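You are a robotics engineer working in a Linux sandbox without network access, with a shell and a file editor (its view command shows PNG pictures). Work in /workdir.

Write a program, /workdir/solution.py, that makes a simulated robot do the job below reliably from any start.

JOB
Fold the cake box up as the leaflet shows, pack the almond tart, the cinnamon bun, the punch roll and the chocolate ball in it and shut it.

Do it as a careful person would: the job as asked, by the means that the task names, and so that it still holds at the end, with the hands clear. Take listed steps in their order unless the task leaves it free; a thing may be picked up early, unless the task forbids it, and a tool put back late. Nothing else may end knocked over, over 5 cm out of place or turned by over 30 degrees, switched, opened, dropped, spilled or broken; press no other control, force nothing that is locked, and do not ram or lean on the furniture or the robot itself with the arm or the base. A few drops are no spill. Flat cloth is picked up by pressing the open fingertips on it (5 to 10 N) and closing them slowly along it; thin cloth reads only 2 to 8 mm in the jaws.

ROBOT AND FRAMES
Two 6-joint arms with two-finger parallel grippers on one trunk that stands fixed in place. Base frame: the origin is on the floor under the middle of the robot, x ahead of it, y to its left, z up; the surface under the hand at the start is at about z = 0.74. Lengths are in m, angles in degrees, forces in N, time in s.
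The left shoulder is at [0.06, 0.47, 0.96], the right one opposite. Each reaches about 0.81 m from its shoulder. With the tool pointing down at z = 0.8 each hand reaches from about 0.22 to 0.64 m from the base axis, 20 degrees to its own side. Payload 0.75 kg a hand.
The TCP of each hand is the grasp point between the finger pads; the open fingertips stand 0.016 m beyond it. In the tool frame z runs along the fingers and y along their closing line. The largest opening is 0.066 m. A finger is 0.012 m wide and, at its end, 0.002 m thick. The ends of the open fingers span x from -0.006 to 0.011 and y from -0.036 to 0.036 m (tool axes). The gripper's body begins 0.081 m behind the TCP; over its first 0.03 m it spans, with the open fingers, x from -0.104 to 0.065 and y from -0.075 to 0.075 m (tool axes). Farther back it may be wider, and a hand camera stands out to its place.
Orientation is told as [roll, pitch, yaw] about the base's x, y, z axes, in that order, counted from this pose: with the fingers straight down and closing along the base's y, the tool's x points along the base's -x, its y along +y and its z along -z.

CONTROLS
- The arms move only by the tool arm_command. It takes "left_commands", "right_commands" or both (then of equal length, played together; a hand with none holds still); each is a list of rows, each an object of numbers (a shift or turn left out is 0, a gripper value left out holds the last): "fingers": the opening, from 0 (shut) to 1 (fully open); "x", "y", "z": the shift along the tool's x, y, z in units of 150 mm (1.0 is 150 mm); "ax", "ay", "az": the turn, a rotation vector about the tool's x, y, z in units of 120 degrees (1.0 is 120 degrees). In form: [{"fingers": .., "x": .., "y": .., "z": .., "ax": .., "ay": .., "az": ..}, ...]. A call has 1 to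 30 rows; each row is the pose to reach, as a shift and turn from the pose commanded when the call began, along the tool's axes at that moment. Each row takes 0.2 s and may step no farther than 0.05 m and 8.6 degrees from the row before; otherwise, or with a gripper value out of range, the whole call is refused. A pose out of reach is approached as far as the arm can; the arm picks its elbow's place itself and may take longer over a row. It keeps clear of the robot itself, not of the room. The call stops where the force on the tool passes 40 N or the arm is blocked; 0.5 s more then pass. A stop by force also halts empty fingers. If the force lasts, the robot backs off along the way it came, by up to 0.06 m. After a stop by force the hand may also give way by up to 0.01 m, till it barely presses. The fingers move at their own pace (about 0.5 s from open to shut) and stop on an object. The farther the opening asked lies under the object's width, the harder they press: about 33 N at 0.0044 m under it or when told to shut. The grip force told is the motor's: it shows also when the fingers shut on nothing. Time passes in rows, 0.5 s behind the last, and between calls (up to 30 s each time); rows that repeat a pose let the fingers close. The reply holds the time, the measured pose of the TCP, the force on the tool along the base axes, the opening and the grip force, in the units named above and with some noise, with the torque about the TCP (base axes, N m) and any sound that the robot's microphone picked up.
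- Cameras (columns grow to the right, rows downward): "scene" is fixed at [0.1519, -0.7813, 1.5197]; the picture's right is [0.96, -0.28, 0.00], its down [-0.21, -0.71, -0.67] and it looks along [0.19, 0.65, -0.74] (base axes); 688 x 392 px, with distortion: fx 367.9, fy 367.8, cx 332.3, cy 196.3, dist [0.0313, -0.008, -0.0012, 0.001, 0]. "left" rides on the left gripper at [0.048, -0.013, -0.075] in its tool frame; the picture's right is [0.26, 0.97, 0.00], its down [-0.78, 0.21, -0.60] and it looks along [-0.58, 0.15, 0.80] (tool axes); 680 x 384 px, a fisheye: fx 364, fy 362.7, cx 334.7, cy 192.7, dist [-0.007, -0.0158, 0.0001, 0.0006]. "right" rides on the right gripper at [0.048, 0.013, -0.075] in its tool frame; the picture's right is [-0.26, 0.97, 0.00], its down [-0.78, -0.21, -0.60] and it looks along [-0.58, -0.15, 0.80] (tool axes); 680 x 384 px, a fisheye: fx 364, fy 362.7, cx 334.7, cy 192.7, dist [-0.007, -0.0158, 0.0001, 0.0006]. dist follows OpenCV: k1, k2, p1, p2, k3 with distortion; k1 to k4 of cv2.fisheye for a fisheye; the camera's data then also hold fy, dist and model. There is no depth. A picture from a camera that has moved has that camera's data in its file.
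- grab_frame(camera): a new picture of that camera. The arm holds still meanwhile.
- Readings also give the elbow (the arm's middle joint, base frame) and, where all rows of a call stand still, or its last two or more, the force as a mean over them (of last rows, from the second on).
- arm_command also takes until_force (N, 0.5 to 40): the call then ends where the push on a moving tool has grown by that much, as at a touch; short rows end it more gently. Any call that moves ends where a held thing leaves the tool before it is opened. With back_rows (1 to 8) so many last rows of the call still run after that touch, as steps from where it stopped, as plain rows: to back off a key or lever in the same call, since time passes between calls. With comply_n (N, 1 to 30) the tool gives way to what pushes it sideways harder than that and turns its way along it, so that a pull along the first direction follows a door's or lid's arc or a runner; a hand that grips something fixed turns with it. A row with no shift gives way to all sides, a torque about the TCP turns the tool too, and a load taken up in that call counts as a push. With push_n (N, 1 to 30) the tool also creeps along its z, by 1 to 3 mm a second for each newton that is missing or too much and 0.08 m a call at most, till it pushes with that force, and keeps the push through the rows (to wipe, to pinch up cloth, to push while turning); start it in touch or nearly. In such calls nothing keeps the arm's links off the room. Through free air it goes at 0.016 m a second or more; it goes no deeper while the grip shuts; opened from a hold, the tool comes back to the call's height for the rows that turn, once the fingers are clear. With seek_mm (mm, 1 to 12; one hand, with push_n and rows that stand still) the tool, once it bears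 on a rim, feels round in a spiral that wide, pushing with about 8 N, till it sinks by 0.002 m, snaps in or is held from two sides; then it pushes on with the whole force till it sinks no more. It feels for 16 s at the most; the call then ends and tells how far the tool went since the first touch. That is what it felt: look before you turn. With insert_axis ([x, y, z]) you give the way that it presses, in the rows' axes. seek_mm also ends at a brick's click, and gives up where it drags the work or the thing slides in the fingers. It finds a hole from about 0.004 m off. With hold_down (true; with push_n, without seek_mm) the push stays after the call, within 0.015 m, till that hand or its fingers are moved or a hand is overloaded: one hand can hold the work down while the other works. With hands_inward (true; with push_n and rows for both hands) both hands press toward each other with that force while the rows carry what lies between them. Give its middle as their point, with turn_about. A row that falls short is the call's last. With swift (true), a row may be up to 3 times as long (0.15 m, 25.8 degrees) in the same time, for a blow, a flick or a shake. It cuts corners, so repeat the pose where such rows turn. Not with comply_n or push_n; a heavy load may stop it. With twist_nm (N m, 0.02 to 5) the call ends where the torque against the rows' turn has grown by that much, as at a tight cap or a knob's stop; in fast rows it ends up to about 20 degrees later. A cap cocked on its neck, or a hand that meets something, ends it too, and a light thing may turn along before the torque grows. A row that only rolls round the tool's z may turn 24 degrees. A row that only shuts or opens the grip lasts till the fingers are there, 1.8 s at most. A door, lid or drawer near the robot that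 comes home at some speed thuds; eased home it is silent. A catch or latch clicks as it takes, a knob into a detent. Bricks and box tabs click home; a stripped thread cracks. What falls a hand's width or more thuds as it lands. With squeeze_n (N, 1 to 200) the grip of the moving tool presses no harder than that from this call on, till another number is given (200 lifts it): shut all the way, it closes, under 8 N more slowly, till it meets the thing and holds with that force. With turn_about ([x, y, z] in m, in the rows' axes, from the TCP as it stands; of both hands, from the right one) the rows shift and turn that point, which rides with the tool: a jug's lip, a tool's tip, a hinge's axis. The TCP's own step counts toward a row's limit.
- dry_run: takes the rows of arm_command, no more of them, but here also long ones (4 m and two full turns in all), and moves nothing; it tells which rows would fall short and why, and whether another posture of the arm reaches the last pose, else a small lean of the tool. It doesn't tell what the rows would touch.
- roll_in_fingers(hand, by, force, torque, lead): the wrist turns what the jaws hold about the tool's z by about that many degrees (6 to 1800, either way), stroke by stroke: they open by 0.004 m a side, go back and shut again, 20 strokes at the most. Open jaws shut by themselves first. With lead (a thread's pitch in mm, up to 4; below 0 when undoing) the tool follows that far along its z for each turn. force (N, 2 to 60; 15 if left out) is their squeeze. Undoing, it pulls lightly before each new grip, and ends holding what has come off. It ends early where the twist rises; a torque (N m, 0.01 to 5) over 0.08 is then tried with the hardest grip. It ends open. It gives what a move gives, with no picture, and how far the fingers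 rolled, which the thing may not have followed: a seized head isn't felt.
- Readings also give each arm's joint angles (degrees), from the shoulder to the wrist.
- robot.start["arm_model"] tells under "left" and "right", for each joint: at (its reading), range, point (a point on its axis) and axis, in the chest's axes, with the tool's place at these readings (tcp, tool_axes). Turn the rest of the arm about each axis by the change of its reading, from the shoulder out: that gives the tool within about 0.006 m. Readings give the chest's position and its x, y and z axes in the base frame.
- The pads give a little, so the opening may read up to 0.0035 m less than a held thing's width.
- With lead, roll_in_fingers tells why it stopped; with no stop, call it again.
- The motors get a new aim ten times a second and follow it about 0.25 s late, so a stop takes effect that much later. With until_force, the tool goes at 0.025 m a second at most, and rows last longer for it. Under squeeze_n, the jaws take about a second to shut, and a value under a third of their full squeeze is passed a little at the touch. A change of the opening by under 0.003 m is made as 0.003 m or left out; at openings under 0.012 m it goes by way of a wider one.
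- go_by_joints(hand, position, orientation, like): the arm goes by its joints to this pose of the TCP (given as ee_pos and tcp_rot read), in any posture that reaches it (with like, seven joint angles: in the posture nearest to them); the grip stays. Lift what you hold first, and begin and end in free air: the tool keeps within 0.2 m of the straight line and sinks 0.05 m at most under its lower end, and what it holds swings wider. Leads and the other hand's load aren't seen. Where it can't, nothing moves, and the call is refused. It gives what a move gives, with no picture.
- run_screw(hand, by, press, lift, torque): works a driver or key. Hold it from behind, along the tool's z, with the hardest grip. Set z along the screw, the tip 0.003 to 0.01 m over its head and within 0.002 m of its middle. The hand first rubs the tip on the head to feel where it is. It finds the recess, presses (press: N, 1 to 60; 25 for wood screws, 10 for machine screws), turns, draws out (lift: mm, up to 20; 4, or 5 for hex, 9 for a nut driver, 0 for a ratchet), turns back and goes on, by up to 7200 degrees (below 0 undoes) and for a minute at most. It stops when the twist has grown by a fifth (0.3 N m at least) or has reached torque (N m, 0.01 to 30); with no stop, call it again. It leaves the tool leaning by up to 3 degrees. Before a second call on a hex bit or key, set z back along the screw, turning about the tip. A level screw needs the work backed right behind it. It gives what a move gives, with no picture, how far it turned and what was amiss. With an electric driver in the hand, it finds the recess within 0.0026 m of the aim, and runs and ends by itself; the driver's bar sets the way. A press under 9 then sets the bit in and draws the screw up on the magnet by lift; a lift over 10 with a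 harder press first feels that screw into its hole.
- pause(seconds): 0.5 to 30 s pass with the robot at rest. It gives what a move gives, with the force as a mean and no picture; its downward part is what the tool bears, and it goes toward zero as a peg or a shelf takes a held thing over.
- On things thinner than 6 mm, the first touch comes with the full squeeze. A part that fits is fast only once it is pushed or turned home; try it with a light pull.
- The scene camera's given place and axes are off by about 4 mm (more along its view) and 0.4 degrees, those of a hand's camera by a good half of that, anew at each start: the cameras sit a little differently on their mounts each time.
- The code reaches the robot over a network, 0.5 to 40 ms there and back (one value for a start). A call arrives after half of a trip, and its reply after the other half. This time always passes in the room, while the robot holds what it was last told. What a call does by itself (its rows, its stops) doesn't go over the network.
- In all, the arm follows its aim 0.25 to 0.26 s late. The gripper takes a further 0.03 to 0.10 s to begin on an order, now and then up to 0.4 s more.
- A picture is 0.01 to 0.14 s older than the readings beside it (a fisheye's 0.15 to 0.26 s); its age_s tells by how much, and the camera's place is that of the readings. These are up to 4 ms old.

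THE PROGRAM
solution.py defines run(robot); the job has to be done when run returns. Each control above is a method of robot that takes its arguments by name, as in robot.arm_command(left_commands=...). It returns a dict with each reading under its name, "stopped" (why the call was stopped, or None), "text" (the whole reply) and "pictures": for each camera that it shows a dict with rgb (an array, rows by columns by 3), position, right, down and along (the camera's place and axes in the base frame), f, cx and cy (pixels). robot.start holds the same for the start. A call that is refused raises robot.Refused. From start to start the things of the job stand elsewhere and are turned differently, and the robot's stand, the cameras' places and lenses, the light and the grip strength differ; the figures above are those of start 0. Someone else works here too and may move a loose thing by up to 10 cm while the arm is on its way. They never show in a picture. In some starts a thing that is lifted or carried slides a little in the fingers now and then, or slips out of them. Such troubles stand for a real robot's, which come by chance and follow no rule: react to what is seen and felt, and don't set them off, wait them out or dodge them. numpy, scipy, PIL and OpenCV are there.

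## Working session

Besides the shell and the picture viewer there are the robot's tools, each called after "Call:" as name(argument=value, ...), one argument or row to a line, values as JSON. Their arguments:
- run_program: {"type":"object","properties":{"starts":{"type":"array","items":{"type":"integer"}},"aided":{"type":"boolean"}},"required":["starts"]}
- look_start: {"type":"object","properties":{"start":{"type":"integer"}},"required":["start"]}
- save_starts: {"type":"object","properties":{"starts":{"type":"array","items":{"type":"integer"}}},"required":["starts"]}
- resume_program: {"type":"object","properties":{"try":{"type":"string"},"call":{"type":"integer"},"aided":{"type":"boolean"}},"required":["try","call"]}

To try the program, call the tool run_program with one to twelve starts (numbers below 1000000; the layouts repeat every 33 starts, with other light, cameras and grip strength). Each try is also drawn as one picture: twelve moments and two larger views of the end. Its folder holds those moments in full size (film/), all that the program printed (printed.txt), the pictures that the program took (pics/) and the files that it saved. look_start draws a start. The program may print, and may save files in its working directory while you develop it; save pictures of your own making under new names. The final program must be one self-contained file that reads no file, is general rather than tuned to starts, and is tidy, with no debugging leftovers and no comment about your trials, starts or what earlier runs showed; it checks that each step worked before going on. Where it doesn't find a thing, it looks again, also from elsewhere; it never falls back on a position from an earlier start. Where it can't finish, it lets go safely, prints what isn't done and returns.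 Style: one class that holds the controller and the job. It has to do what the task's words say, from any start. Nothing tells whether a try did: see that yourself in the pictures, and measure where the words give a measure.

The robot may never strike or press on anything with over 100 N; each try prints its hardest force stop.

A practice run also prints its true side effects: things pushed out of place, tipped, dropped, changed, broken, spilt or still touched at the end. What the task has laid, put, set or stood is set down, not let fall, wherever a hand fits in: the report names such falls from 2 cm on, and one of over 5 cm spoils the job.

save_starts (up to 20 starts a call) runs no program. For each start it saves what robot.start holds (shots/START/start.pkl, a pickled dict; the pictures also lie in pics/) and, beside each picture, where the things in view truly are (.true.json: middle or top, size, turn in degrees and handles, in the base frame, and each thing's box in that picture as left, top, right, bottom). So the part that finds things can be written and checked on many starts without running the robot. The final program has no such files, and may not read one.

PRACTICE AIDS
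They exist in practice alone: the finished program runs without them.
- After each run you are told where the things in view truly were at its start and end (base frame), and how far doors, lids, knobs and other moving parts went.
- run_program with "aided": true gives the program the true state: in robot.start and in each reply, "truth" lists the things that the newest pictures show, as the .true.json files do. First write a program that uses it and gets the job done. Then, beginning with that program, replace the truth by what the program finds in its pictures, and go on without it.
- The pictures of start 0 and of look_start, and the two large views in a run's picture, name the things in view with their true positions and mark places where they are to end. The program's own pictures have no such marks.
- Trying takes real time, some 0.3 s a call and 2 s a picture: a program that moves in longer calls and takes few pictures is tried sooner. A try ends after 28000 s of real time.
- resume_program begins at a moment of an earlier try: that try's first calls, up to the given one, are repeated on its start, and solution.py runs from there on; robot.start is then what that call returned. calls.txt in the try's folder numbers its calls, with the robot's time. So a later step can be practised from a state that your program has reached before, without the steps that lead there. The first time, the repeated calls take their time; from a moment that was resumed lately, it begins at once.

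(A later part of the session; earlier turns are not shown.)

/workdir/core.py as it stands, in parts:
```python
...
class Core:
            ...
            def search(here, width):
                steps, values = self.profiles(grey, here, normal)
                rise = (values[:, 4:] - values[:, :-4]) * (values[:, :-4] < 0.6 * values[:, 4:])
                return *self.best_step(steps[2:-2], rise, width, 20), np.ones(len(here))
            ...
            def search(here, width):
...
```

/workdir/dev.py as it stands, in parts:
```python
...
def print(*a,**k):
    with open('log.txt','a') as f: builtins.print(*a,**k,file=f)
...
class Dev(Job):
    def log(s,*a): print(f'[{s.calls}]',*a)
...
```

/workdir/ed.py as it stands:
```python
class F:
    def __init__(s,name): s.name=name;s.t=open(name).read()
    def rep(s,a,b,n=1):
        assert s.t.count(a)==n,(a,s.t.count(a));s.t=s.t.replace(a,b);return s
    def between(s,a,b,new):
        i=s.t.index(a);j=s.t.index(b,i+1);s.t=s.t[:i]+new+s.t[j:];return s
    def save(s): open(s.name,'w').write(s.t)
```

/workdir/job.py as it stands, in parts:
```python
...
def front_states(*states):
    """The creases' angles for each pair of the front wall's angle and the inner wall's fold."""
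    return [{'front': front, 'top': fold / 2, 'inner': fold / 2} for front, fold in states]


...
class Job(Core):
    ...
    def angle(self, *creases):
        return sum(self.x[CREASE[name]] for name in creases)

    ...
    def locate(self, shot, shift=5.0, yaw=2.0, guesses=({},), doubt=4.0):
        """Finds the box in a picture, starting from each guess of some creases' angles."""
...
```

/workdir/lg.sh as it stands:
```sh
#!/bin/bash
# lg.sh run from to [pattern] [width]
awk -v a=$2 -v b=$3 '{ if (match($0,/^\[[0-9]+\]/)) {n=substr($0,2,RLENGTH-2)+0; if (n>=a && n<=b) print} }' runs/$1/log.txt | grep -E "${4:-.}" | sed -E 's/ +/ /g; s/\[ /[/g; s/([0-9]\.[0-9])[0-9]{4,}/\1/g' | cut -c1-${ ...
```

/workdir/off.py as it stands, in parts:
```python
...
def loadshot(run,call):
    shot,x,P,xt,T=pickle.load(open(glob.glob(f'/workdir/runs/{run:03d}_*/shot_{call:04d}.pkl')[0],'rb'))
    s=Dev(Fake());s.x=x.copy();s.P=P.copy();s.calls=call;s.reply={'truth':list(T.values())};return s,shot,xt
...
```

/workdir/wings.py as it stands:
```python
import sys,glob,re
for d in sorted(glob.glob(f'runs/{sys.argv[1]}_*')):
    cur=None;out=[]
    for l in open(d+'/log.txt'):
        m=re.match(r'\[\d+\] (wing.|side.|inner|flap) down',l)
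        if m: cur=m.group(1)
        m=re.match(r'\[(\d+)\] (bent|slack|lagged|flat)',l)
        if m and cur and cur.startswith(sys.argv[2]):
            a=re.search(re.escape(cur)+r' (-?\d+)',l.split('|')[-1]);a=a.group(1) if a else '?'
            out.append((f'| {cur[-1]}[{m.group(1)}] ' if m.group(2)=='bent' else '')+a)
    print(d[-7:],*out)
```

```bash
cd /workdir && python3 wings.py 094 wing; f() { ./lg.sh $1 $2 $3 "$4" 400 | sed -E 's/(front|top|inner|side.|ear.|heel.|flap) -?[0-9]+ ?//g' | cut -c1-200; echo; }; f 094_start41 600 900 'bent|slack|lagged|flat|again'; grep -E "'wing\+': \(85, 79" runs/09[23]_*/log.txt | cut -c1-120; ./lg.sh 093_start37 240 552 'see|bent|flat|sleeve|shut|raised|off' 230
```

```text
start41 | +[686] 141 149 154 172 | -[804] 141 147 149 172
[686] bent: tips [57.7 234. 21.6] [57.1 234. 20.9] op 0.9 g 27.6 F [5. 1. 8.] | box [406.7 -128.6 181.6] 0 wing+ 141
[687] slack: tips [59.4 235.5 16.6] [51.6 235.7 9.2] op 10.8 g 1.2 F [-8. -2. -1.] | box [406.7 -128.6 181.6] 0 wing+ 149
[688] lagged: tips [61.6 236.2 13.2] [29.9 237.1 10.1] op 31.9 g 0.0 F [-5. -0. -2.] | box [407.3 -128.7 181.9] 0 wing+ 154
[689] flat 12: tips [60.4 236.5 6. ] [23. 237.4 5.5] op 37.4 g 1.9 F [-2. 0. 11.] | box [407.7 -128.8 181.9] 0 wing+ 172
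[691] again: tips [69.5 234.9 20.3] [68.9 234.9 19.6] op 0.9 g 28.2 F [8. 0. 3.] | box [409.8 -126.1 183. ] 1 wing+ 136
[804] bent: tips [-57.2 237.5 20.2] [-57.7 237.5 20.9] op 0.9 g 28.3 F [2. 6. 9.] | box [397.4 -53. 156.2] 0 wing+ 90 wing- 141
[805] slack: tips [-49.1 238.3 10.4] [-57. 238.1 17.8] op 10.8 g 1.0 F [-1. -6. -4.] | box [396.8 -52.9 156.1] 0 wing+ 89 wing- 147
[806] lagged: tips [-27.6 237.6 12.4] [-59.1 236.7 15.5] op 31.7 g 0.5 F [2. 5. 4.] | box [396.1 -52.6 155.7] 0 wing+ 89 wing- 149
[807] flat 12: tips [-20.3 238.3 6.1] [-57.2 236.8 6.2] op 37.0 g 0.7 F [2. 5. 6.] | box [395.9 -52.5 155.4] 0 wing+ 89 wing- 172
[809] again: tips [-69.9 237. 19. ] [-70.5 237. 19.7] op 0.9 g 28.2 F [-0. 5. 5.] | box [391.8 -50.5 154.9] 2 wing+ 89 wing- 136

runs/093_start41/log.txt:[1016] see right 0.74 box [360.6  64.1 178.8] err [-4.7  0.8 -0.9] {'lid': (16, 11), 'wing+': (
runs/093_start41/log.txt:[1019] see right 0.81 box [359.4  64.5 179. ] err [-6.   1.1 -0.7] {'wing+': (85, 79), 'heel-':
runs/093_start41/log.txt:[1026] see right 0.81 box [359.4  64.5 179.4] err [-6.   1.2 -0.4] {'back': (33, 30), 'wing+': 
runs/093_start41/log.txt:[1028] see right 0.83 box [359.7  64.  179.3] err [-5.7  0.7 -0.4] {'back': (34, 30), 'lid': (7
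[259] see right 0.93 box [427.3 -188. 187.2] err [0.4 -0.2 -0. ] {'side+': (65, 65)} [86.0, 84.0, 88.0, 98.0, 194.0, 190.0, 198.0]
[265] bent: tips [57.7 2. 28.5] [57.2 2. 28. ] op 0.7 g 32.9 F [8. 4. 5.] | box [426.6 -184.5 187.7] 0 side+ 134
[270] flat 21: tips [55.5 4.8 14.3] [22.3 5.2 11.2] op 33.3 g 2.8 F [2. 2. 20.] | box [430. -182.6 187.9] 0 side+ 156 ear+ -32 heel+ -32
[278] see right 0.94 box [422.9 -183.2 187. ] err [-0.1 -0.1 -0. ] {'side+': (85, 84), 'ear+': (-15, -14), 'heel+': (-8, -14)} [230.0, 282.0, 252.0]
[289] see right 0.99 box [386.1 -200.9 179.8] err [-1.3 -0.5 0. ] {'heel+': (-8, -14)} 
[292] see right 0.95 box [387.7 -199.9 180.1] err [0.3 0.5 0.3] {'heel+': (-8, -14), 'side-': (-1, 1)} 
[295] see right 0.96 box [388. -201.2 180.1] err [0.6 -0.8 0.4] {'heel+': (-8, -14)} 
[315] see right 0.91 box [383.1 -200.6 179.7] err [-0.2 0.5 0.1] {'heel+': (-8, -14), 'side-': (23, 24)} [128.0, 170.0, 174.0, 174.0, 186.0, 182.0, 80.0]
[337] see right 0.97 box [377.6 -201.7 179.6] err [0. 0.3 0.2] {'heel+': (-8, -14), 'side-': (41, 41)} [148.0, 40.0, 192.0, 192.0, 196.0, 200.0, 200.0]
[357] see right 0.92 box [365.1 -202.3 180. ] err [-0.8 0.7 -0.2] {'heel+': (-8, -14), 'side-': (69, 69)} [2.0, 2.0, 2.0, 2.0, 174.0, 174.0, 166.0]
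[362] bent: tips [-56.7 0.9 26.7] [-57.2 0.9 27.2] op 0.7 g 32.8 F [-0. -0. 5.] | box [366.2 -202.2 178.8] 0 side+ 85 side- 135 ear+ -13 heel+ -14
[368] flat 26: tips [-18.5 -0.2 11.9] [-54.3 -0.8 15.2] op 36.0 g 2.0 F [2. 2. 17.] | box [364.5 -202. 179.1] 0 side+ 85 side- 155 ear+ -13 ear- -32 heel+ -14 heel- -33
[376] see right 1.00 box [365. -202.1 180.2] err [0.4 -0.2 0. ] {'heel+': (-8, -14), 'side-': (84, 84), 'ear-': (-15, -14), 'heel-': (-8, -15)} [202.0, 262.0, 262.0]
[379] see right 0.99 box [364.3 -203.7 180.3] err [-0.3 -1.6 0.1] {'ear+': (24, -13), 'heel+': (-8, -14)} [197.5, 209.2, 211.5]
[385] bent: tips [63.8 -50.8 40.1] [65.4 -50. 39.9] op 1.8 g 33.2 F [-3. -4. 2.] | box [340.4 -218.6 168.5] 0 side+ 89 side- 84 ear+ 150 ear- -14 heel+ -14 heel- -15
[391] see right 0.98 box [342.1 -223.6 167.2] err [-0.9 -1.8 0.2] {'ear+': (73, 73), 'heel+': (-8, -14)} [-284.8, -276.7, -286.0]
[400] see right 0.95 box [356.2 -199.4 179.9] err [-1.6 -0.2 0.1] {'heel+': (-8, -14)} 
[403] see right 0.97 box [358. -199.9 179.9] err [0.2 -0.7 0. ] {'heel+': (-9, -14), 'ear-': (-14, -14)} [165.5, 161.5, 114.0]
[409] bent: tips [-74.1 -49.5 39.7] [-75. -49.2 39.6] op 1.0 g 32.9 F [8. 5. 4.] | box [359.6 -198.9 179.7] 0 side+ 80 side- 84 ear+ 73 ear- 160 heel+ -13 heel- -15
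[415] see right 0.98 box [359.3 -200.8 180.2] err [0.4 -0.8 0.2] {'heel+': (-9, -13), 'ear-': (83, 83)} [180.4, 180.4, 161.2]
[418] see right 0.94 box [356.8 -201.3 180.3] err [-2. -1.3 0.3] {'top': (1, 0), 'inner': (0, 0), 'heel+': (-9, -13)} 
[421] see right 0.83 box [357.3 -202. 180.2] err [-1.6 -2. 0.2] {'heel+': (-9, -13)} 
[441] see right 0.89 box [355.2 -205.7 180.5] err [-2.1 -1.3 0.1] {'top': (-3, 1), 'inner': (-3, 20), 'heel+': (-9, -13)} [165.6, 134.8, 140.8, 124.4, 40.3, 40.3, 40.3]
[444] see right 0.78 box [355.3 -206.3 180.5] err [-2.1 -1.9 0. ] {'top': (-3, 1), 'inner': (-3, 20), 'heel+': (-9, -13)} 
[466] see right 0.96 box [352.5 -215.6 180.8] err [-1.9 -1.6 0.3] {'top': (16, 1), 'inner': (18, 34), 'heel+': (-9, -13)} [48.8, 56.8, 98.8, 116.8, 86.4, 16.8, 16.8]
[488] see right 0.89 box [351.4 -231.3 181. ] err [-2.2 -1.3 0.2] {'top': (32, 1), 'inner': (33, 65), 'heel+': (-9, -13)} [110.0, 108.0, 108.0, 88.0, 84.0, 182.0, 193.6]
[498] see right 0.97 box [337.3 -135.5 179.8] err [-1.5 -0.6 -0.2] {} 
[504] see left 0.89 box [338.3 -134.2 180. ] err [-0.8 0.1 0. ] {'top': (32, 1), 'inner': (35, 65)} 
[509] raised: tips [20.9 -96.9 90.4] [20.9 -95.9 90.4] op 1.0 g 33.5 F [7. -15. 2.] | box [339.8 -134.1 180. ] 0 front 79 top -3 inner 17 side+ 78 side- 83 ear+ 87 ear- 88 heel+ -13 heel- -15
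[515] see left 0.92 box [339.8 -133.6 179.8] err [0. 0.4 -0.1] {'front': (33, 36), 'top': (22, -1), 'inner': (22, 42), 'ear+': (73, 76)} [139.2, 140.8, 70.8]
[518] sleeve 44 press 0: tips [30.4 -163.8 26.8] [30.5 -139.7 53.5] op 36.0 g 0.0 F [3. -6. 3.] | box [340.2 -134. 180. ] 0 front 36 inner 43 side+ 78 side- 83 ear+ 76 ear- 83 heel+ -13 heel- -15
[519] sleeve 60 press 0: tips [29.4 -129. 42.9] [29.3 -104.9 69.7] op 36.0 g 0.1 F [3. -6. 4.] | box [340.2 -134. 180. ] 0 front 60 inner 61 side+ 78 side- 83 ear+ 82 ear- 84 heel+ -13 heel- -15
[520] sleeve 66 press 0: tips [29. -99.6 45.1] [28.9 -77.5 69.5] op 32.9 g 0.0 F [4. -7. 3.] | box [340.2 -134. 180. ] 0 front 80 top 4 inner 68 side+ 78 side- 83 ear+ 87 ear- 88 heel+ -13 heel- -15
[521] sleeve 76 press 3: tips [29.3 -91.7 34.7] [28.9 -64.4 65.1] op 40.9 g 0.1 F [3. -5. 6.] | box [340.2 -133.9 180. ] 0 front 86 top 4 inner 77 side+ 78 side- 83 ear+ 96 ear- 89 heel+ -13 heel- -15
[525] sleeve 100 press 17: tips [28.7 -88.4 30.3] [28.8 -56.9 58.1] op 42.0 g 3.7 F [3. -7. 14.] | box [340.2 -133.9 180. ] 0 front 93 top 10 inner 79 side+ 82 side- 82 ear+ 107 ear- 109 heel+ -13 heel- -15
[529] sleeve 125 press 18: tips [28. -86.4 39.4] [28.2 -56.6 56.3] op 34.3 g 1.3 F [3. -9. 23.] | box [340.2 -134. 180. ] 0 front 92 top 15 inner 78 side+ 83 side- 84 ear+ 107 ear- 109 heel+ -13 heel- -15
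[533] sleeve 150 press 18: tips [28.6 -85.7 47.7] [28.7 -59.4 56. ] op 27.6 g 15.1 F [6. -14. 27.] | box [340.8 -134.1 180. ] 0 front 92 inner 97 side+ 84 side- 85 ear+ 104 ear- 106 heel+ -13 heel- -15
[537] sleeve 165 press 15: tips [28.7 -86.2 50.7] [28.8 -64.9 54.6] op 21.7 g 23.5 F [4. -12. 24.] | box [340.8 -134. 180. ] 0 front 91 top -6 inner 111 side+ 87 side- 87 ear+ 102 ear- 103 heel+ -13 heel- -15
[541] sleeve 178 press 15: tips [28.3 -86.5 44.3] [28.3 -76.4 44.6] op 10.1 g 5.1 F [-2. 0. 13.] | box [340.8 -133.9 180. ] 0 front 90 top 15 inner 138 side+ 89 side- 89 ear+ 90 ear- 90 heel+ -13 heel- -15
[542] shut: tips [28.2 -86.4 44.1] [28.3 -77.3 44.2] op 9.1 g 15.2 F [2. -5. 6.] | box [340.8 -133.9 180. ] 0 front 90 top 20 inner 138 side+ 89 side- 90 ear+ 90 ear- 90 heel+ -13 heel- -15
[543] shut: tips [28.1 -86.7 44.1] [28.1 -78.3 44.2] op 8.4 g 19.3 F [-5. 13. -9.] | box [340.8 -133.9 180. ] 0 front 90 top 24 inner 137 side+ 89 side- 90 ear+ 90 ear- 90 heel+ -13 heel- -15
[544] shut: tips [28. -86.8 46.3] [28.1 -78.8 46.4] op 8.0 g 18.7 F [-2. 3. -13.] | box [341.2 -134.1 180. ] 1 front 90 top 26 inner 136 side+ 89 side- 90 ear+ 90 ear- 90 heel+ -13 heel- -15
[545] off: tips [44.4 -113. 121. ] [44.9 -47.2 121.8] op 65.8 g 0.0 F [1. 0. -4.] | box [341.2 -134. 180. ] 0 front 52 top 10 inner 81 side+ 88 side- 90 ear+ 87 ear- 88 heel+ -13 heel- -15
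[552] see right 0.97 box [339.2 -134.1 180. ] err [-2.4 -0.1 0.1] {'front': (90, 52), 'top': (90, 10), 'inner': (90, 81), 'side+': (88, 88), 'ear+': (90, 87), 'side-': (91, 90), 'ear-': (90, 88)} [276.0, 80.0, 124.8, 132.0, 84.8, 
```

```bash
cd /workdir && ./lg.sh 093_start41 440 490 'sleeve|shut|ridge|off' 230 | sed -E 's/heel. -?[0-9]+ ?//g; s/\| box \[[^]]*\]//'; for d in runs/09[23]_*; do echo "$d $(grep -E 'sleeve 76' $d/log.txt | head -1| grep -oE '(side|ear). [0-9]+' | tr '\n' ' ') | $(grep -E 'sleeve 100' $d/log.txt | head -1| grep -oE '(press|ear.) [0-9]+' | tr '\n' ' ') | $(grep -E '\] (sleeve 178|shut)' $d/log.txt | sed -E 's/.*tips \[[^]]*\] \[ *[-0-9.]+ +[-0-9.]+ +([-0-9.]+) *\] op ([0-9.]+).* top ([-0-9]+) inner ([0-9]+).*/z\1 op\2 \3+\4;/' | cut -c1-40 | tr '\n' ' ')"; done
```

```text
[446] sleeve 44 press 0: tips [29.8 -163.3 25.8] [29.7 -139.4 52.6] op 35.9 g 0.0 F [5. -6. 2.]  0 front 36 inner 48 side+ 83 side- 81 ear+ 84 ear- 82 
[448] sleeve 60 press -2: tips [29.4 -127.3 42.4] [29.2 -103.2 69.1] op 35.9 g 0.0 F [0. -3. 1.]  0 front 62 inner 63 side+ 83 side- 81 ear+ 85 ear- 84 
[449] sleeve 66 press 0: tips [28.9 -99.5 45.4] [28.6 -77.4 69.9] op 33.0 g 0.2 F [4. -9. 3.]  0 front 77 top 3 inner 73 side+ 83 side- 81 ear+ 88 ear- 87 
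[451] sleeve 76 press 2: tips [28.5 -93.2 32.8] [28.2 -65.5 63.2] op 41.1 g 0.3 F [4. -9. 3.]  0 front 83 top 5 inner 84 side+ 83 side- 81 ear+ 88 ear- 88 
[452] sleeve 100 press 3: tips [28.4 -91.6 26.7] [28.2 -60.6 53.8] op 41.1 g 0.5 F [4. -7. 4.]  0 front 88 top 6 inner 97 side+ 83 side- 84 ear+ 89 ear- 91 
[454] sleeve 125 press 5: tips [28. -91.3 25.4] [27.9 -60.4 42.2] op 35.2 g 0.7 F [2. -6. 6.]  0 front 90 top 10 inner 113 side+ 85 side- 85 ear+ 90 ear- 90 
[458] sleeve 150 press 9: tips [30.3 -89.7 24.4] [30.1 -67.6 30.6] op 22.9 g 1.4 F [2. -4. 6.]  0 front 90 top 27 inner 122 side+ 87 side- 87 ear+ 90 ear- 90 
[463] sleeve 165 press -8: tips [29.8 -88.3 27.3] [29.7 -75. 29.2] op 13.4 g 3.5 F [1. -3. -1.]  0 front 90 top 37 inner 127 side+ 88 side- 88 ear+ 90 ear- 90 
[468] sleeve 178 press -10: tips [30.9 -88.2 34.6] [30.9 -80.5 34.7] op 7.7 g 7.5 F [-0. -1. -2.]  0 front 90 top 46 inner 128 side+ 88 side- 88 ear+ 90 ear- 90 
[469] shut: tips [31.1 -87.6 35.2] [31.1 -82.5 35.1] op 5.1 g 16.6 F [1. -6. 1.]  0 front 90 top 53 inner 126 side+ 88 side- 88 ear+ 90 ear- 90 
[477] ridge 6.8: tips [-43.2 -98. 56.6] [-43.2 -98. 56.6] op 0.0 g 22.0 F [4. 5. 14.]  1 front 90 top 56 inner 124 side+ 88 side- 88 ear+ 90 ear- 90 
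[479] ridge 7.8: tips [-43. -98.4 56.3] [-43. -98.4 56.3] op 0.0 g 21.4 F [2. 3. 21.]  1 front 90 top 61 inner 119 side+ 88 side- 88 ear+ 90 ear- 90 
[481] ridge 5.5: tips [-43.2 -97.6 53.8] [-43.2 -97.6 53.8] op 0.0 g 22.1 F [6. 3. 26.]  1 front 90 top 90 inner 90 side+ 89 side- 89 ear+ 90 ear- 90 heard: click, click
[483] off: tips [49.2 -101.9 103.4] [49.2 -71.5 103.5] op 30.4 g 0.1 F [-1. -1. -5.]  0 front 90 top 88 inner 91 side+ 89 side- 89 ear+ 90 ear- 90 
runs/092_start35 side+ 82 side- 82 ear+ 86 ear- 86  | press 12 ear+ 91 ear- 91  | z37.4 op8.8 37+132; z39.6 op6.0 45+130; 
runs/092_start36 side+ 81 side- 82 ear+ 88 ear- 87  | press 10 ear+ 97 ear- 97  | z35.5 op7.8 60+115; z36.4 op5.2 61+119; 
runs/092_start38 side+ 79 side- 82 ear+ 92 ear- 88  | press 10 ear+ 101 ear- 93  | z34.2 op9.5 41+128; z34.2 op5.0 53+126; 
runs/092_start42 side+ 79 side- 81 ear+ 94 ear- 89  | press 12 ear+ 98 ear- 93  | z36.3 op7.0 47+128; z35.8 op5.0 53+126; 
runs/092_start47 side+ 77 side- 81 ear+ 98 ear- 89  | press 15 ear+ 108 ear- 92  | z33.1 op8.8 46+126; z33. op5.3 54+126; 
runs/092_start53 side+ 79 side- 81 ear+ 94 ear- 88  | press 12 ear+ 90 ear- 90  | z34.8 op8.6 47+126; z33.9 op5.1 53+126; 
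runs/092_start55 side+ 79 side- 81 ear+ 95 ear- 92  | press 10 ear+ 102 ear- 97  | z35.6 op9.2 54+116; z35.5 op5.3 56+123; 
runs/092_start56 side+ 82 side- 82 ear+ 87 ear- 87  | press 7 ear+ 96 ear- 89  | z35.2 op9.8 39+129; z37.1 op5.3 51+128; 
runs/092_start62 side+ 80 side- 81 ear+ 92 ear- 88  | press 9 ear+ 102 ear- 97  | z34. op9.1 49+123; z34.5 op5.2 54+126; 
runs/092_start63 side+ 81 side- 80 ear+ 86 ear- 86  | press 8 ear+ 93 ear- 97  | z35.1 op9.8 38+130; z36.6 op6.1 47+130; 
runs/093_start34 side+ 80 side- 83 ear+ 92 ear- 88  | press 5 ear+ 89 ear- 89  | z32.7 op8.8 47+125; z33.1 op5.3 53+126; 
runs/093_start37 side+ 78 side- 83 ear+ 96 ear- 89  | press 17 ear+ 107 ear- 109  | z44.6 op10.1 15+138; z44.2 op9.1 20+138; z44.2 op8.4 24+137; z46.4 op8.0 26+136; 
runs/093_start39 side+ 79 side- 82 ear+ 95 ear- 89  | press 11 ear+ 104 ear- 93  | z35. op12.6 41+122; z34.9 op5.1 52+127; 
runs/093_start40 side+ 78 side- 82 ear+ 95 ear- 89  | press 17 ear+ 105 ear- 106  | z34.7 op9.2 39+130; z34.4 op5.3 51+128; 
runs/093_start41 side+ 83 side- 81 ear+ 88 ear- 88  | press 3 ear+ 89 ear- 91  | z34.7 op7.7 46+128; z35.1 op5.1 53+126; 
runs/093_start43 side+ 81 side- 81 ear+ 88 ear- 88  | press 8 ear+ 89 ear- 89  | z34.6 op8.3 48+126; z33.3 op5.3 54+126; 
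runs/093_start44 side+ 77 side- 80 ear+ 95 ear- 88  | press 13 ear+ 106 ear- 96  | z34. op9.2 45+126; z33.5 op5.0 53+126; 
runs/093_start45 side+ 80 side- 82 ear+ 92 ear- 89  | press 11 ear+ 97 ear- 91  | z34.6 op9.9 44+126; z33.7 op5.1 53+127; 
runs/093_start46 side+ 80 side- 80 ear+ 90 ear- 89  | press 10 ear+ 98 ear- 97  | z35.7 op13.3 39+122; z35. op5.3 52+127; 
runs/093_start48 side+ 78 side- 81 ear+ 94 ear- 88  | press 12 ear+ 104 ear- 93  | z34.9 op11.5 43+123; z35. op5.1 53+127; 
runs/093_start68 side+ 82 side- 82 ear+ 87 ear- 87  | press 5 ear+ 95 ear- 93  | z35.6 op9.2 42+129; z36.3 op5.3 52+127; 
runs/093_start96 side+ 82 side- 82 ear+ 87 ear- 87  | press 9 ear+ 96 ear- 96  | z35. op8.7 43+128; z37.1 op5.3 52+127; 
```

```bash
cd /workdir && cat > sides.py <<'E'
import sys,re,glob
for d in sorted(glob.glob(f'runs/{sys.argv[1]}')):
    out=[];last=None;on=False
    for l in open(d+'/log.txt'):
        if l.startswith('== back ears'): break
        m=re.match(r'\[(\d+)\] (\w+)',l)
        if not m: continue
        if m.group(2)=='sleeve': break
        a=re.findall(r' (side.) (\d+)',l.split('|')[-1]) if m.group(2)!='see' else []
        if a and m.group(2) in('flat','pinched','carried','bent','raised'):
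            out.append(m.group(2)[:3]+' '+'/'.join(v for _,v in a))
    print(d[-7:],' '.join(out))
E
python3 sides.py '093_*'
```

```text
start34 pin 76 ben 134 fla 155 pin 83 car 83 pin 83/77 ben 83/136 fla 83/156 pin 83/84 ben 82/84 pin 80/84 ben 80/83 pin 80/82 car 80/83 pin 80/82 car 80/83 pin 80/83 rai 80/83
start37 pin 77 ben 134 fla 156 pin 84 car 85 pin 85/75 ben 85/135 fla 85/155 pin 82/84 ben 89/84 pin 80/85 car 80/85 pin 80/84 ben 80/84 pin 80/83 car 80/83 pin 80/83 rai 78/83
start39 pin 75 ben 134 fla 152 pin 83 car 83 pin 83/72 ben 83/136 fla 83/155 pin 82/85 ben 81/85 pin 79/85 car 79/85 pin 79/85 ben 79/85 pin 79/84 car 79/84 pin 79/84 car 79/84 pin 79/84 rai 79/83
start40 pin 73 ben 135 fla 156 pin 83 car 83 pin 83/75 ben 83/135 fla 83/154 pin 83/84 car 83/84 pin 80/84 ben 87/84 pin 80/85 car 80/85 pin 80/85 ben 80/85 pin 80/82 car 80/82 pin 80/82 rai 77/82
start41 pin 75 ben 135 fla 162 pin 86 car 86 pin 86/76 ben 86/135 fla 86/156 pin 84/84 ben 84/84 pin 81/85 car 81/85 pin 82/84 ben 83/84 pin 83/82 car 83/82 pin 83/82 rai 83/81
start43 pin 76 ben 135 fla 156 pin 84 car 84 pin 84/76 ben 84/135 fla 84/154 pin 83/84 ben 82/84 pin 81/83 ben 81/83 pin 81/82 car 81/82 pin 81/82 car 81/82 pin 81/82 rai 81/81
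start44 pin 76 ben 134 fla 153 pin 82 car 83 pin 82/75 ben 82/136 fla 82/144 pin 82/80 ben 82/135 fla 82/84 pin 82/82 car 82/82 pin 80/82 ben 79/82 pin 77/82 ben 77/82 pin 77/82 car 77/82 pin 77/82 rai 77/81
start45 pin 76 ben 134 fla 155 pin 83 car 83 pin 83/72 ben 83/136 fla 83/154 pin 82/84 ben 82/84 pin 80/84 car 80/84 pin 80/84 ben 80/84 pin 80/82 car 80/82 pin 80/82 rai 80/82
start46 pin 76 ben 135 fla 158 pin 83 car 83 pin 83/77 ben 83/135 fla 83/155 pin 83/84 car 83/84 pin 82/84 ben 82/84 pin 79/84 ben 80/85 pin 80/82 car 80/82 pin 80/82 car 80/82 pin 80/82 rai 80/80
start48 pin 76 ben 134 fla 152 pin 83 car 83 pin 83/76 ben 83/135 fla 83/155 pin 83/84 car 83/84 pin 81/84 ben 80/84 pin 78/84 ben 78/84 pin 78/83 car 78/83 pin 78/83 car 78/83 pin 78/83 rai 78/81
start68 pin 76 ben 134 fla 156 pin 82 car 82 pin 82/75 ben 82/135 fla 82/156 pin 82/84 car 86/84 pin 86/82 car 88/83 pin 88/83 car 91/82 pin 88/82 ben 89/82 pin 87/82 car 87/82 pin 87/80 ben 87/81 pin 87/82 car 87/82 pin 87/82 rai 83/82
start96 pin 76 ben 134 fla 154 pin 83 car 83 pin 83/74 ben 83/134 fla 83/154 pin 83/82 car 88/82 pin 88/82 car 90/82 pin 87/82 ben 86/82 pin 85/81 ben 85/80 pin 90/82 car 90/82 pin 90/82 rai 83/82
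```

```bash
cd /workdir && ./lg.sh 093_start41 160 345 'flat|pinched|bent|lagged|slack' 200 | sed -E 's/\| box \[[^]]*\]//'; grep -hE '\] flat' runs/09[23]_*/log.txt | grep -v wing | sed -E 's/ +/ /g; s/\[ /[/g;s/\| box \[[^]]*\]//' | cut -c1-150 | head -24
```

```text
[164] pinched: tips [94.6 0.7 39.6] [93.6 0.7 39.9] op 1.1 g 28.3 F [-0. 0. 0.]  0 side+ 75
[165] bent: tips [56.4 -1.2 31.3] [55.7 -1.2 30.7] op 0.9 g 28.3 F [6. 4. 5.]  0 side+ 135
[166] slack: tips [55.7 0.7 24.1] [46.7 0.9 17.4] op 11.2 g 1.9 F [-7. -5. 3.]  0 side+ 144 ear+ -6 heel+ -6
[167] lagged: tips [54.8 1.4 19.2] [21.1 1.9 15.2] op 33.9 g 3.0 F [-2. -2. 11.]  0 side+ 151 ear+ -19 heel+ -19
[171] flat 26: tips [51.8 1.9 12.7] [18.9 2.3 9.8] op 33.0 g 1.3 F [-1. -1. 20.]  0 side+ 162 ear+ -56 heel+ -57
[184] pinched: tips [87.2 41.6 37.9] [86.3 41.6 38. ] op 0.9 g 28.0 F [-3. -3. -0.]  1 side+ 86 ear+ -30 heel+ -31
[289] pinched: tips [-91.2 -2.1 38.1] [-92.1 -2.1 37.9] op 0.9 g 28.1 F [1. -1. -0.]  0 side+ 86 side- 76 ear+ -30 heel+ -31
[290] bent: tips [-55.7 -0.8 27.5] [-56.3 -0.8 28.1] op 0.9 g 28.3 F [-1. -0. 5.]  0 side+ 86 side- 135 ear+ -30 heel+ -31
[291] slack: tips [-45.4 -1.4 17.3] [-54.3 -1.6 23.8] op 11.0 g 1.4 F [2. 3. 4.]  0 side+ 86 side- 143 ear+ -30 ear- -5 heel+ -31 heel- -5
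[292] lagged: tips [-22.7 -2. 16.7] [-55.5 -2.8 20.5] op 33.0 g 1.9 F [2. 3. 8.]  0 side+ 86 side- 147 ear+ -30 ear- -11 heel+ -31 heel- -12
[296] flat 27: tips [-18. -1.7 12.4] [-53.4 -2.7 15.7] op 35.6 g 0.1 F [3. 3. 22.]  0 side+ 86 side- 156 ear+ -30 ear- -34 heel+ -31 heel- -34
[312] pinched: tips [97.7 -120.2 36. ] [96.9 -120.5 36.1] op 0.9 g 28.0 F [-1. -0. 2.]  0 side+ 84 side- 84 ear+ -15 ear- -16 heel+ -31 heel- -16
[313] bent: tips [75. -48.6 38.4] [76. -48.3 38.3] op 1.1 g 28.0 F [-4. -4. 1.]  0 side+ 84 side- 84 ear+ 162 ear- -16 heel+ -31 heel- -16
[324] pinched: tips [-85.2 39.7 35.5] [-86.1 39.7 35.4] op 0.9 g 28.0 F [2. 0. -0.]  0 side+ 81 side- 85 ear+ 84 ear- -16 heel+ -31 heel- -16
[338] pinched: tips [-95.5 -120.3 37.1] [-94.7 -120.5 37.2] op 0.9 g 28.4 F [-5. -4. -1.]  0 side+ 82 side- 84 ear+ 84 ear- -14 heel- -16
[339] bent: tips [-73.2 -52.2 39.2] [-74.2 -51.8 39.1] op 1.1 g 28.4 F [9. 5. 5.]  0 side+ 83 side- 84 ear+ 83 ear- 159 heel+ -26 heel- -16
[336] flat 25: tips [56.9 0.5 14.2] [21.2 0.7 11. ] op 35.8 g 0.7 F [1. -2. 20.]  0 side+ 154 ear+ -30 heel+ -30
[461] flat 21: tips [-27.2 2.6 10.9] [-61. 2.5 14. ] op 34.0 g 1.4 F [-2. 2. 16.]  0 side+ 82 side- 154 ear+ -12 ear- -29 heel+ -13 heel- -29
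[290] flat 25: tips [57.8 -0.2 14.2] [24.9 -0.3 11.2] op 33.0 g 1.7 F [2. 4. 21.]  0 side+ 155 ear+ -31 heel+ -32
[411] flat 22: tips [-26.9 0.5 11.2] [-59.8 0.3 14.2] op 33.0 g 1.9 F [-2. 0. 18.]  0 side+ 85 side- 153 ear+ -13 ear- -27 heel+ -14 heel- -27
[258] flat 24: tips [57.6 1.4 14. ] [24.5 1.8 11.1] op 33.3 g 1.1 F [3. 2. 20.]  0 side+ 155 ear+ -32 heel+ -33
[360] flat 25: tips [-23.7 -1.4 11.1] [-59.5 -1.9 14.3] op 36.0 g 1.6 F [0. 1. 17.]  0 side+ 83 side- 153 ear+ -14 ear- -26 heel+ -14 heel- -26
[194] flat 12: tips [60.2 3. 13.4] [26. 2.4 10.1] op 34.4 g 2.3 F [2. 1. 14.]  0 side+ 148 ear+ -13 heel+ -13
[294] flat 25: tips [-34.3 -0.4 10.1] [-69.9 -0.3 13.4] op 35.8 g 0.2 F [-2. 1. 16.]  0 side+ 81 side- 151 ear- -21 heel- -22
[213] flat 16: tips [60.1 1.3 14.5] [26.2 0.9 11.1] op 34.1 g 3.3 F [3. 2. 19.]  0 side+ 152 ear+ -22 heel+ -22
[311] flat 12: tips [-38.1 -1.9 8.9] [-73.8 0.5 12. ] op 35.9 g 0.8 F [4. 5. 7.]  0 side+ 82 side- 138 ear+ -8 heel+ -8
[331] flat 25: tips [-27.3 -3.6 10.8] [-63.7 -3.4 13.4] op 36.5 g 0.2 F [-3. -1. 17.]  0 side+ 82 side- 151 ear+ -8 ear- -21 heel+ -8 heel- -21
[237] flat 26: tips [53.2 -3.4 14.2] [20.5 -3.7 11.2] op 32.8 g 2.6 F [1. -0. 23.]  0 side+ 158 ear+ -39 heel+ -40
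[354] flat 27: tips [-23.5 -3. 13.7] [-59.2 -3.7 17.1] op 35.9 g 0.5 F [-0. -1. 19.]  0 side+ 82 side- 155 ear+ -18 ear- -31 heel+ -19 heel- -32
[190] flat 15: tips [66. 3.9 14.4] [32.8 4.1 11.1] op 33.3 g 4.1 F [3. 0. 18.]  0 side+ 152 ear+ -23 heel+ -23
[289] flat 25: tips [-14.9 1.8 11.2] [-50.4 1. 14.4] op 35.7 g 0.0 F [-1. -1. 18.]  0 side+ 82 side- 154 ear+ -7 ear- -29 heel+ -7 heel- -29
[263] flat 24: tips [60.5 -5.7 14.8] [27.6 -6.2 11.7] op 33.0 g 0.8 F [2. 2. 17.]  0 side+ 151 ear+ -22 heel+ -22
[364] flat 26: tips [-27.1 -4.9 11.8] [-59.7 -5.2 14.8] op 32.8 g 2.0 F [-3. 1. 21.]  0 side+ 82 side- 156 ear+ -7 ear- -35 heel+ -8 heel- -36
[193] flat 21: tips [25.7 -2.3 10.7] [58.8 -2. 13.9] op 33.3 g 3.3 F [3. -1. 22.]  0 side+ 156 ear+ -34 heel+ -35
[312] flat 27: tips [-17.2 3.4 11.5] [-52.9 2.7 14.8] op 35.9 g 1.1 F [-0. 0. 18.]  0 side+ 85 side- 154 ear+ -15 ear- -28 heel+ -16 heel- -28
[288] flat 25: tips [56.4 1.6 14.7] [23.6 1.7 11.8] op 33.0 g 1.4 F [1. 3. 20.]  0 side+ 155 ear+ -30 heel+ -30
[395] flat 27: tips [-27.5 0.5 12.2] [-60.4 0.5 15.2] op 33.1 g 1.2 F [-1. 6. 20.]  0 side+ 82 side- 154 ear+ -13 ear- -28 heel+ -13 heel- -29
[204] flat 20: tips [53.4 4.6 14.2] [20.7 4.7 11.2] op 32.9 g 2.6 F [4. 2. 20.]  0 side+ 155 ear+ -30 heel+ -31
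[307] flat 27: tips [-20.3 5.8 12.2] [-55.9 5. 15.6] op 35.7 g 0.6 F [1. 1. 21.]  0 side+ 83 side- 156 ear+ -12 ear- -33 heel+ -13 heel- -33
[270] flat 21: tips [55.5 4.8 14.3] [22.3 5.2 11.2] op 33.3 g 2.8 F [2. 2. 20.]  0 side+ 156 ear+ -32 heel+ -32
```

```bash
cd /workdir && cat off.py && cat > t_lock.py <<'E'
from off import *
import glob,re
for d in sorted(glob.glob('runs/093_*')):
    L=open(d+'/log.txt').read();m=re.search(r'\] off.*\n(?:.*\n)*?\[(\d+)\] see right',L)
    j,shot=loadshot(d[5:],int(m.group(1)))[:2]
    j.seen=lambda *a:None
    ok=j.locate(shot,5,2,[{**LOCKED,**s} for s in front_states((89.5,179),(75,150),(60,120),(52,92),(36,60),(36,42))],5)
    print(d,ok,np.round(j.scores),round(j.angle('front')),round(j.angle('top','inner')))
E
python3 t_lock.py
```

```text
from dev import *
class Fake:
    start=pickle.load(open('/workdir/shots/0/start.pkl','rb'))
def loadshot(run,call):
    shot,x,P,xt,T=pickle.load(open(glob.glob(f'/workdir/runs/{run:03d}_*/shot_{call:04d}.pkl')[0],'rb'))
    s=Dev(Fake());s.x=x.copy();s.P=P.copy();s.calls=call;s.reply={'truth':list(T.values())};return s,shot,xt
print=sayTraceback (most recent call last):
  File "/workdir/t_lock.py", line 5, in <module>
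    j,shot=loadshot(d[5:],int(m.group(1)))[:2]
           ~~~~~~~~^^^^^^^^^^^^^^^^^^^^^^^
  File "/workdir/off.py", line 5, in loadshot
    shot,x,P,xt,T=pickle.load(open(glob.glob(f'/workdir/runs/{run:03d}_*/shot_{call:04d}.pkl')[0],'rb'))
                                                             ^^^^^^^^^
ValueError: Unknown format code 'd' for object of type 'str'
```

```bash
cd /workdir && python3 - <<'E'
from ed import F
F('off.py').rep("glob.glob(f'/workdir/runs/{run:03d}_*/shot_{call:04d}.pkl')","glob.glob(f'/workdir/runs/{run if isinstance(run,str) else \"%03d_*\"%run}/shot_{call:04d}.pkl')").save()
E
python3 t_lock.py
```

```text
runs/093_start34 True [323. 315. 275. 270. 276. 272.] 90 179
runs/093_start37 True [276. 258. 306. 314. 272. 270.] 51 92
runs/093_start39 True [303. 263. 262. 252. 258. 256.] 90 179
runs/093_start40 True [286. 270. 236. 204. 207. 205.] 90 179
runs/093_start41 True [307. 250. 265. 248. 259. 257.] 90 179
runs/093_start43 True [290. 281. 246. 230. 232. 230.] 90 179
runs/093_start44 True [222. 228. 267. 268. 225. 223.] 50 91
runs/093_start45 True [318. 260. 274. 265. 271. 267.] 90 179
runs/093_start46 True [296. 236. 248. 218. 223. 221.] 91 179
runs/093_start48 True [310. 244. 262. 238. 242. 240.] 90 179
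runs/093_start68 True [ 94.  88. 104. -30. -30. -20.] 66 121
runs/093_start96 True [114. 130. 124.  -6.  -1.  -1.] 78 150
```

```bash
cd /workdir && cat > t_lock2.py <<'E'
from off import *
import glob,re
ims=[]
for d in ('093_start37','093_start44','093_start68','093_start96'):
    L=open('runs/'+d+'/log.txt').read();m=re.search(r'\] off.*\n(?:.*\n)*?\[(\d+)\] see right',L)
    j,shot=loadshot(d,int(m.group(1)))[:2];ims.append(shot['rgb'][...,::-1])
cv2.imwrite('v_lock.png',np.vstack([np.hstack(ims[:2]),np.hstack(ims[2:])]))
E
python3 t_lock2.py
```

```text
(no output)
```

View /workdir/v_lock.png

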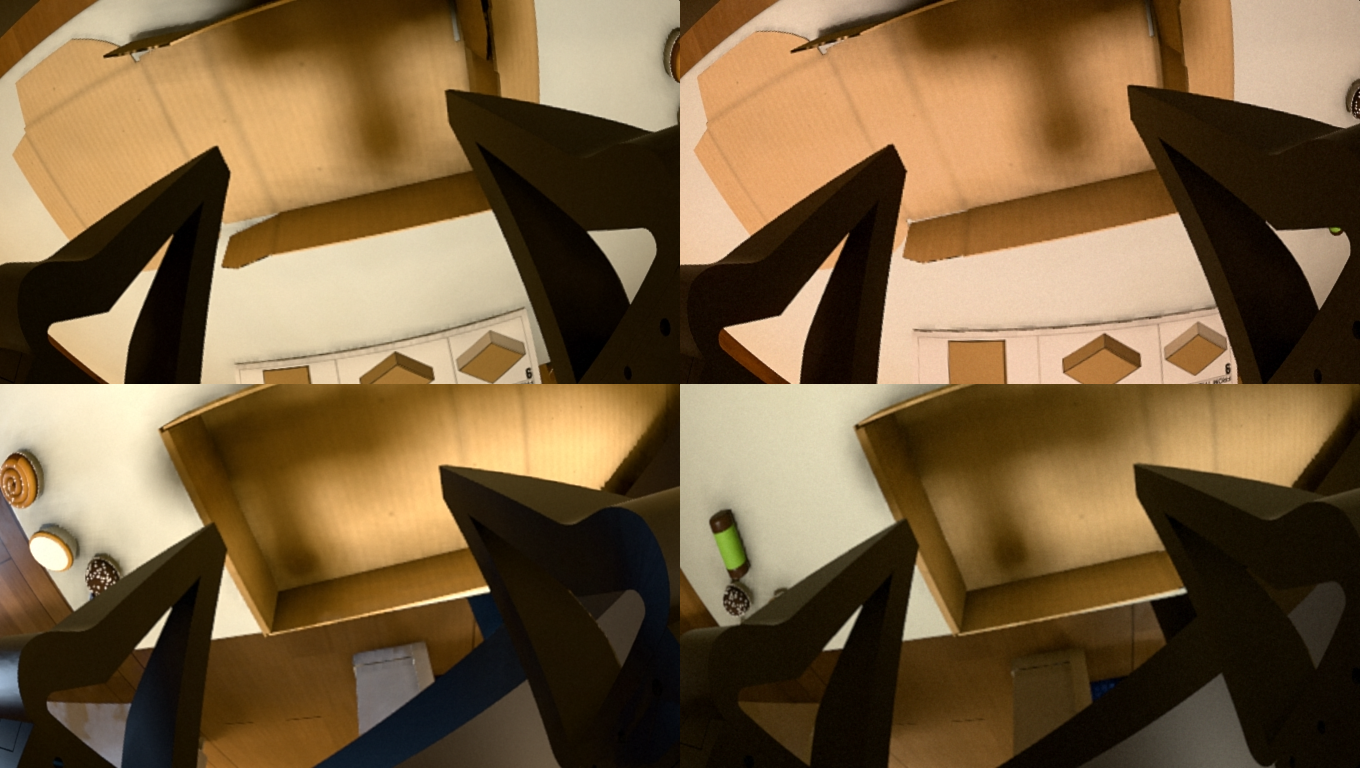

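```bash
cd /workdir && ./lg.sh 093_start44 500 680 'sleeve 1|shut|ridge|off|see|STOP' 200 | sed -E 's/heel. -?[0-9]+ ?//g; s/\| box \[[^]]*\]//' | head -50
```

```text
[500] STOP stopped in row 1 (left hand): the held thing left the tool; the commanded pose is now the measured one: tips [26.6 -85. 32.9] [26.6 -76. 33. ] op 9.0 g 4.2 F [-1. 3. -0.] | box [337.6 -126.
[501] off: tips [43. -108.9 104.9] [42.6 -43.3 105.4] op 65.6 g 0.2 F [-0. -0. -4.]  0 front 52 top 23 inner 76 side+ 88 side- 84 ear+ 86 ear- 84 
[508] see right 0.98 box [339.2 -123.3 180.2] err [2. -2.2 0.1] {'front': (46, 52), 'top': (57, 23), 'inner': (60, 76), 'side+': (82, 88), 'ear+': (83, 86), 'heel+': (-4, -10), 'side-': (84, 84), 'ear
[515] see left 0.85 box [341. -122.3 179.9] err [3.2 -2.1 -0. ] {'top': (49, 23), 'inner': (52, 76), 'side+': (82, 88), 'heel+': (-4, -10)} 
[520] sleeve 101 press -1: tips [25.8 -124.8 28.5] [25.8 -101. 55. ] op 35.6 g 0.0 F [3. -4. 3.]  0 front 51 top 24 inner 82 side+ 88 side- 84 ear+ 86 ear- 84 
[526] sleeve 100 press -0: tips [25.1 -87.9 25.2] [24.9 -56.7 51.8] op 41.0 g 1.5 F [-0. -3. 3.]  0 front 86 top 25 inner 83 side+ 87 side- 86 ear+ 89 ear- 89 
[527] sleeve 125 press 3: tips [26.4 -88.2 23.7] [26.4 -58.2 39.8] op 34.0 g 0.6 F [4. -8. 3.]  0 front 88 top 28 inner 100 side+ 87 side- 86 ear+ 89 ear- 89 
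[528] sleeve 150 press 3: tips [27.9 -87.7 24.7] [27.9 -65.3 31.2] op 23.4 g 0.9 F [4. -8. 3.]  0 front 90 top 33 inner 116 side+ 87 side- 87 ear+ 90 ear- 90 
[529] STOP stopped in row 4 (left hand): the held thing left the tool; the commanded pose is now the measured one: tips [28.6 -85.8 29.6] [28.7 -72.6 31.6] op 13.3 g 1.7 F [-2. 5. -0.] | box [338.2 -1
[530] sleeve 165 press 0: tips [28.6 -85.8 29.6] [28.7 -72.8 31.6] op 13.2 g 1.4 F [2. -8. 3.]  0 front 90 top 40 inner 123 side+ 88 side- 88 ear+ 90 ear- 90 
[534] sleeve 178 press -8: tips [29.2 -85.3 33.8] [29.3 -76.1 34. ] op 9.2 g 3.3 F [2. -11. 0.]  0 front 90 top 45 inner 126 side+ 88 side- 88 ear+ 90 ear- 90 
[535] shut: tips [28.6 -84.7 33.5] [28.7 -79.7 33.5] op 5.0 g 17.0 F [3. -9. 2.]  0 front 90 top 53 inner 126 side+ 88 side- 88 ear+ 90 ear- 90 
[542] ridge 8.2: tips [-45.1 -95.2 56.1] [-45.1 -95.2 56.1] op 0.0 g 24.4 F [7. 6. 12.]  0 front 90 top 55 inner 124 side+ 88 side- 88 ear+ 90 ear- 90 
[544] ridge 7.6: tips [-45.2 -96.9 54.8] [-45.2 -96.9 54.8] op 0.0 g 24.3 F [5. 5. 20.]  3 front 90 top 73 inner 107 back -3 side+ 89 side- 89 ear+ 90 ear- 90 
[546] ridge 6.1: tips [-45.3 -96.7 53.6] [-45.3 -96.7 53.6] op 0.0 g 24.6 F [7. 5. 27.]  2 front 90 top 89 inner 91 back -3 side+ 89 side- 89 ear+ 90 ear- 90 heard:
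[548] off: tips [46.7 -98.9 101.6] [46.4 -68.5 101.5] op 30.4 g 0.1 F [0. -1. -4.]  0 front 90 top 88 inner 91 side+ 89 side- 89 ear+ 90 ear- 90 
[554] see right 0.99 box [340.8 -121.7 180. ] err [2.3 -2.8 0.2] {'front': (90, 90), 'top': (90, 88), 'inner': (90, 91), 'side+': (87, 89), 'ear+': (90, 90), 'heel+': (-4, -10), 'side-': (89, 89), 'ea
[563] see right 1.00 box [385.9 -129.8 179.9] err [2.3 -2.3 0.2] {'heel+': (-4, -10)} 
[588] see right 0.99 box [384.9 -123.5 179.6] err [2. -2.3 0.1] {} 
[591] see right 0.98 box [384.4 -122.7 179.7] err [1.5 -1.8 0.1] {'flap': (-3, 0)} 
[594] see right 1.00 box [385.3 -122.6 179.7] err [2.3 -1.6 0.1] {} 
[615] see right 1.00 box [384.1 -122.1 179.8] err [1.7 -1.8 0.1] {'flap': (-4, 0)} [130.8, 126.8, 82.8, 78.8, 78.8, -17.2, -15.2]
[618] see right 0.98 box [384.6 -122.1 179.8] err [2.2 -1.7 0.1] {'flap': (-3, 0)} 
[639] see right 1.00 box [385.5 -119.7 179.9] err [1.6 -1.9 0. ] {'flap': (6, 7)} [121.6, 133.6, 93.6, 85.6, 87.6, -16.4, -14.4]
[642] see right 0.98 box [386.4 -119.5 179.9] err [2.5 -1.5 0. ] {} 
[662] see right 0.98 box [386. -119.1 180. ] err [1.7 -2.3 -0.1] {'flap': (29, 27)} [90.8, 118.8, 124.8, 124.8, 116.8, 112.8, -15.2]
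```

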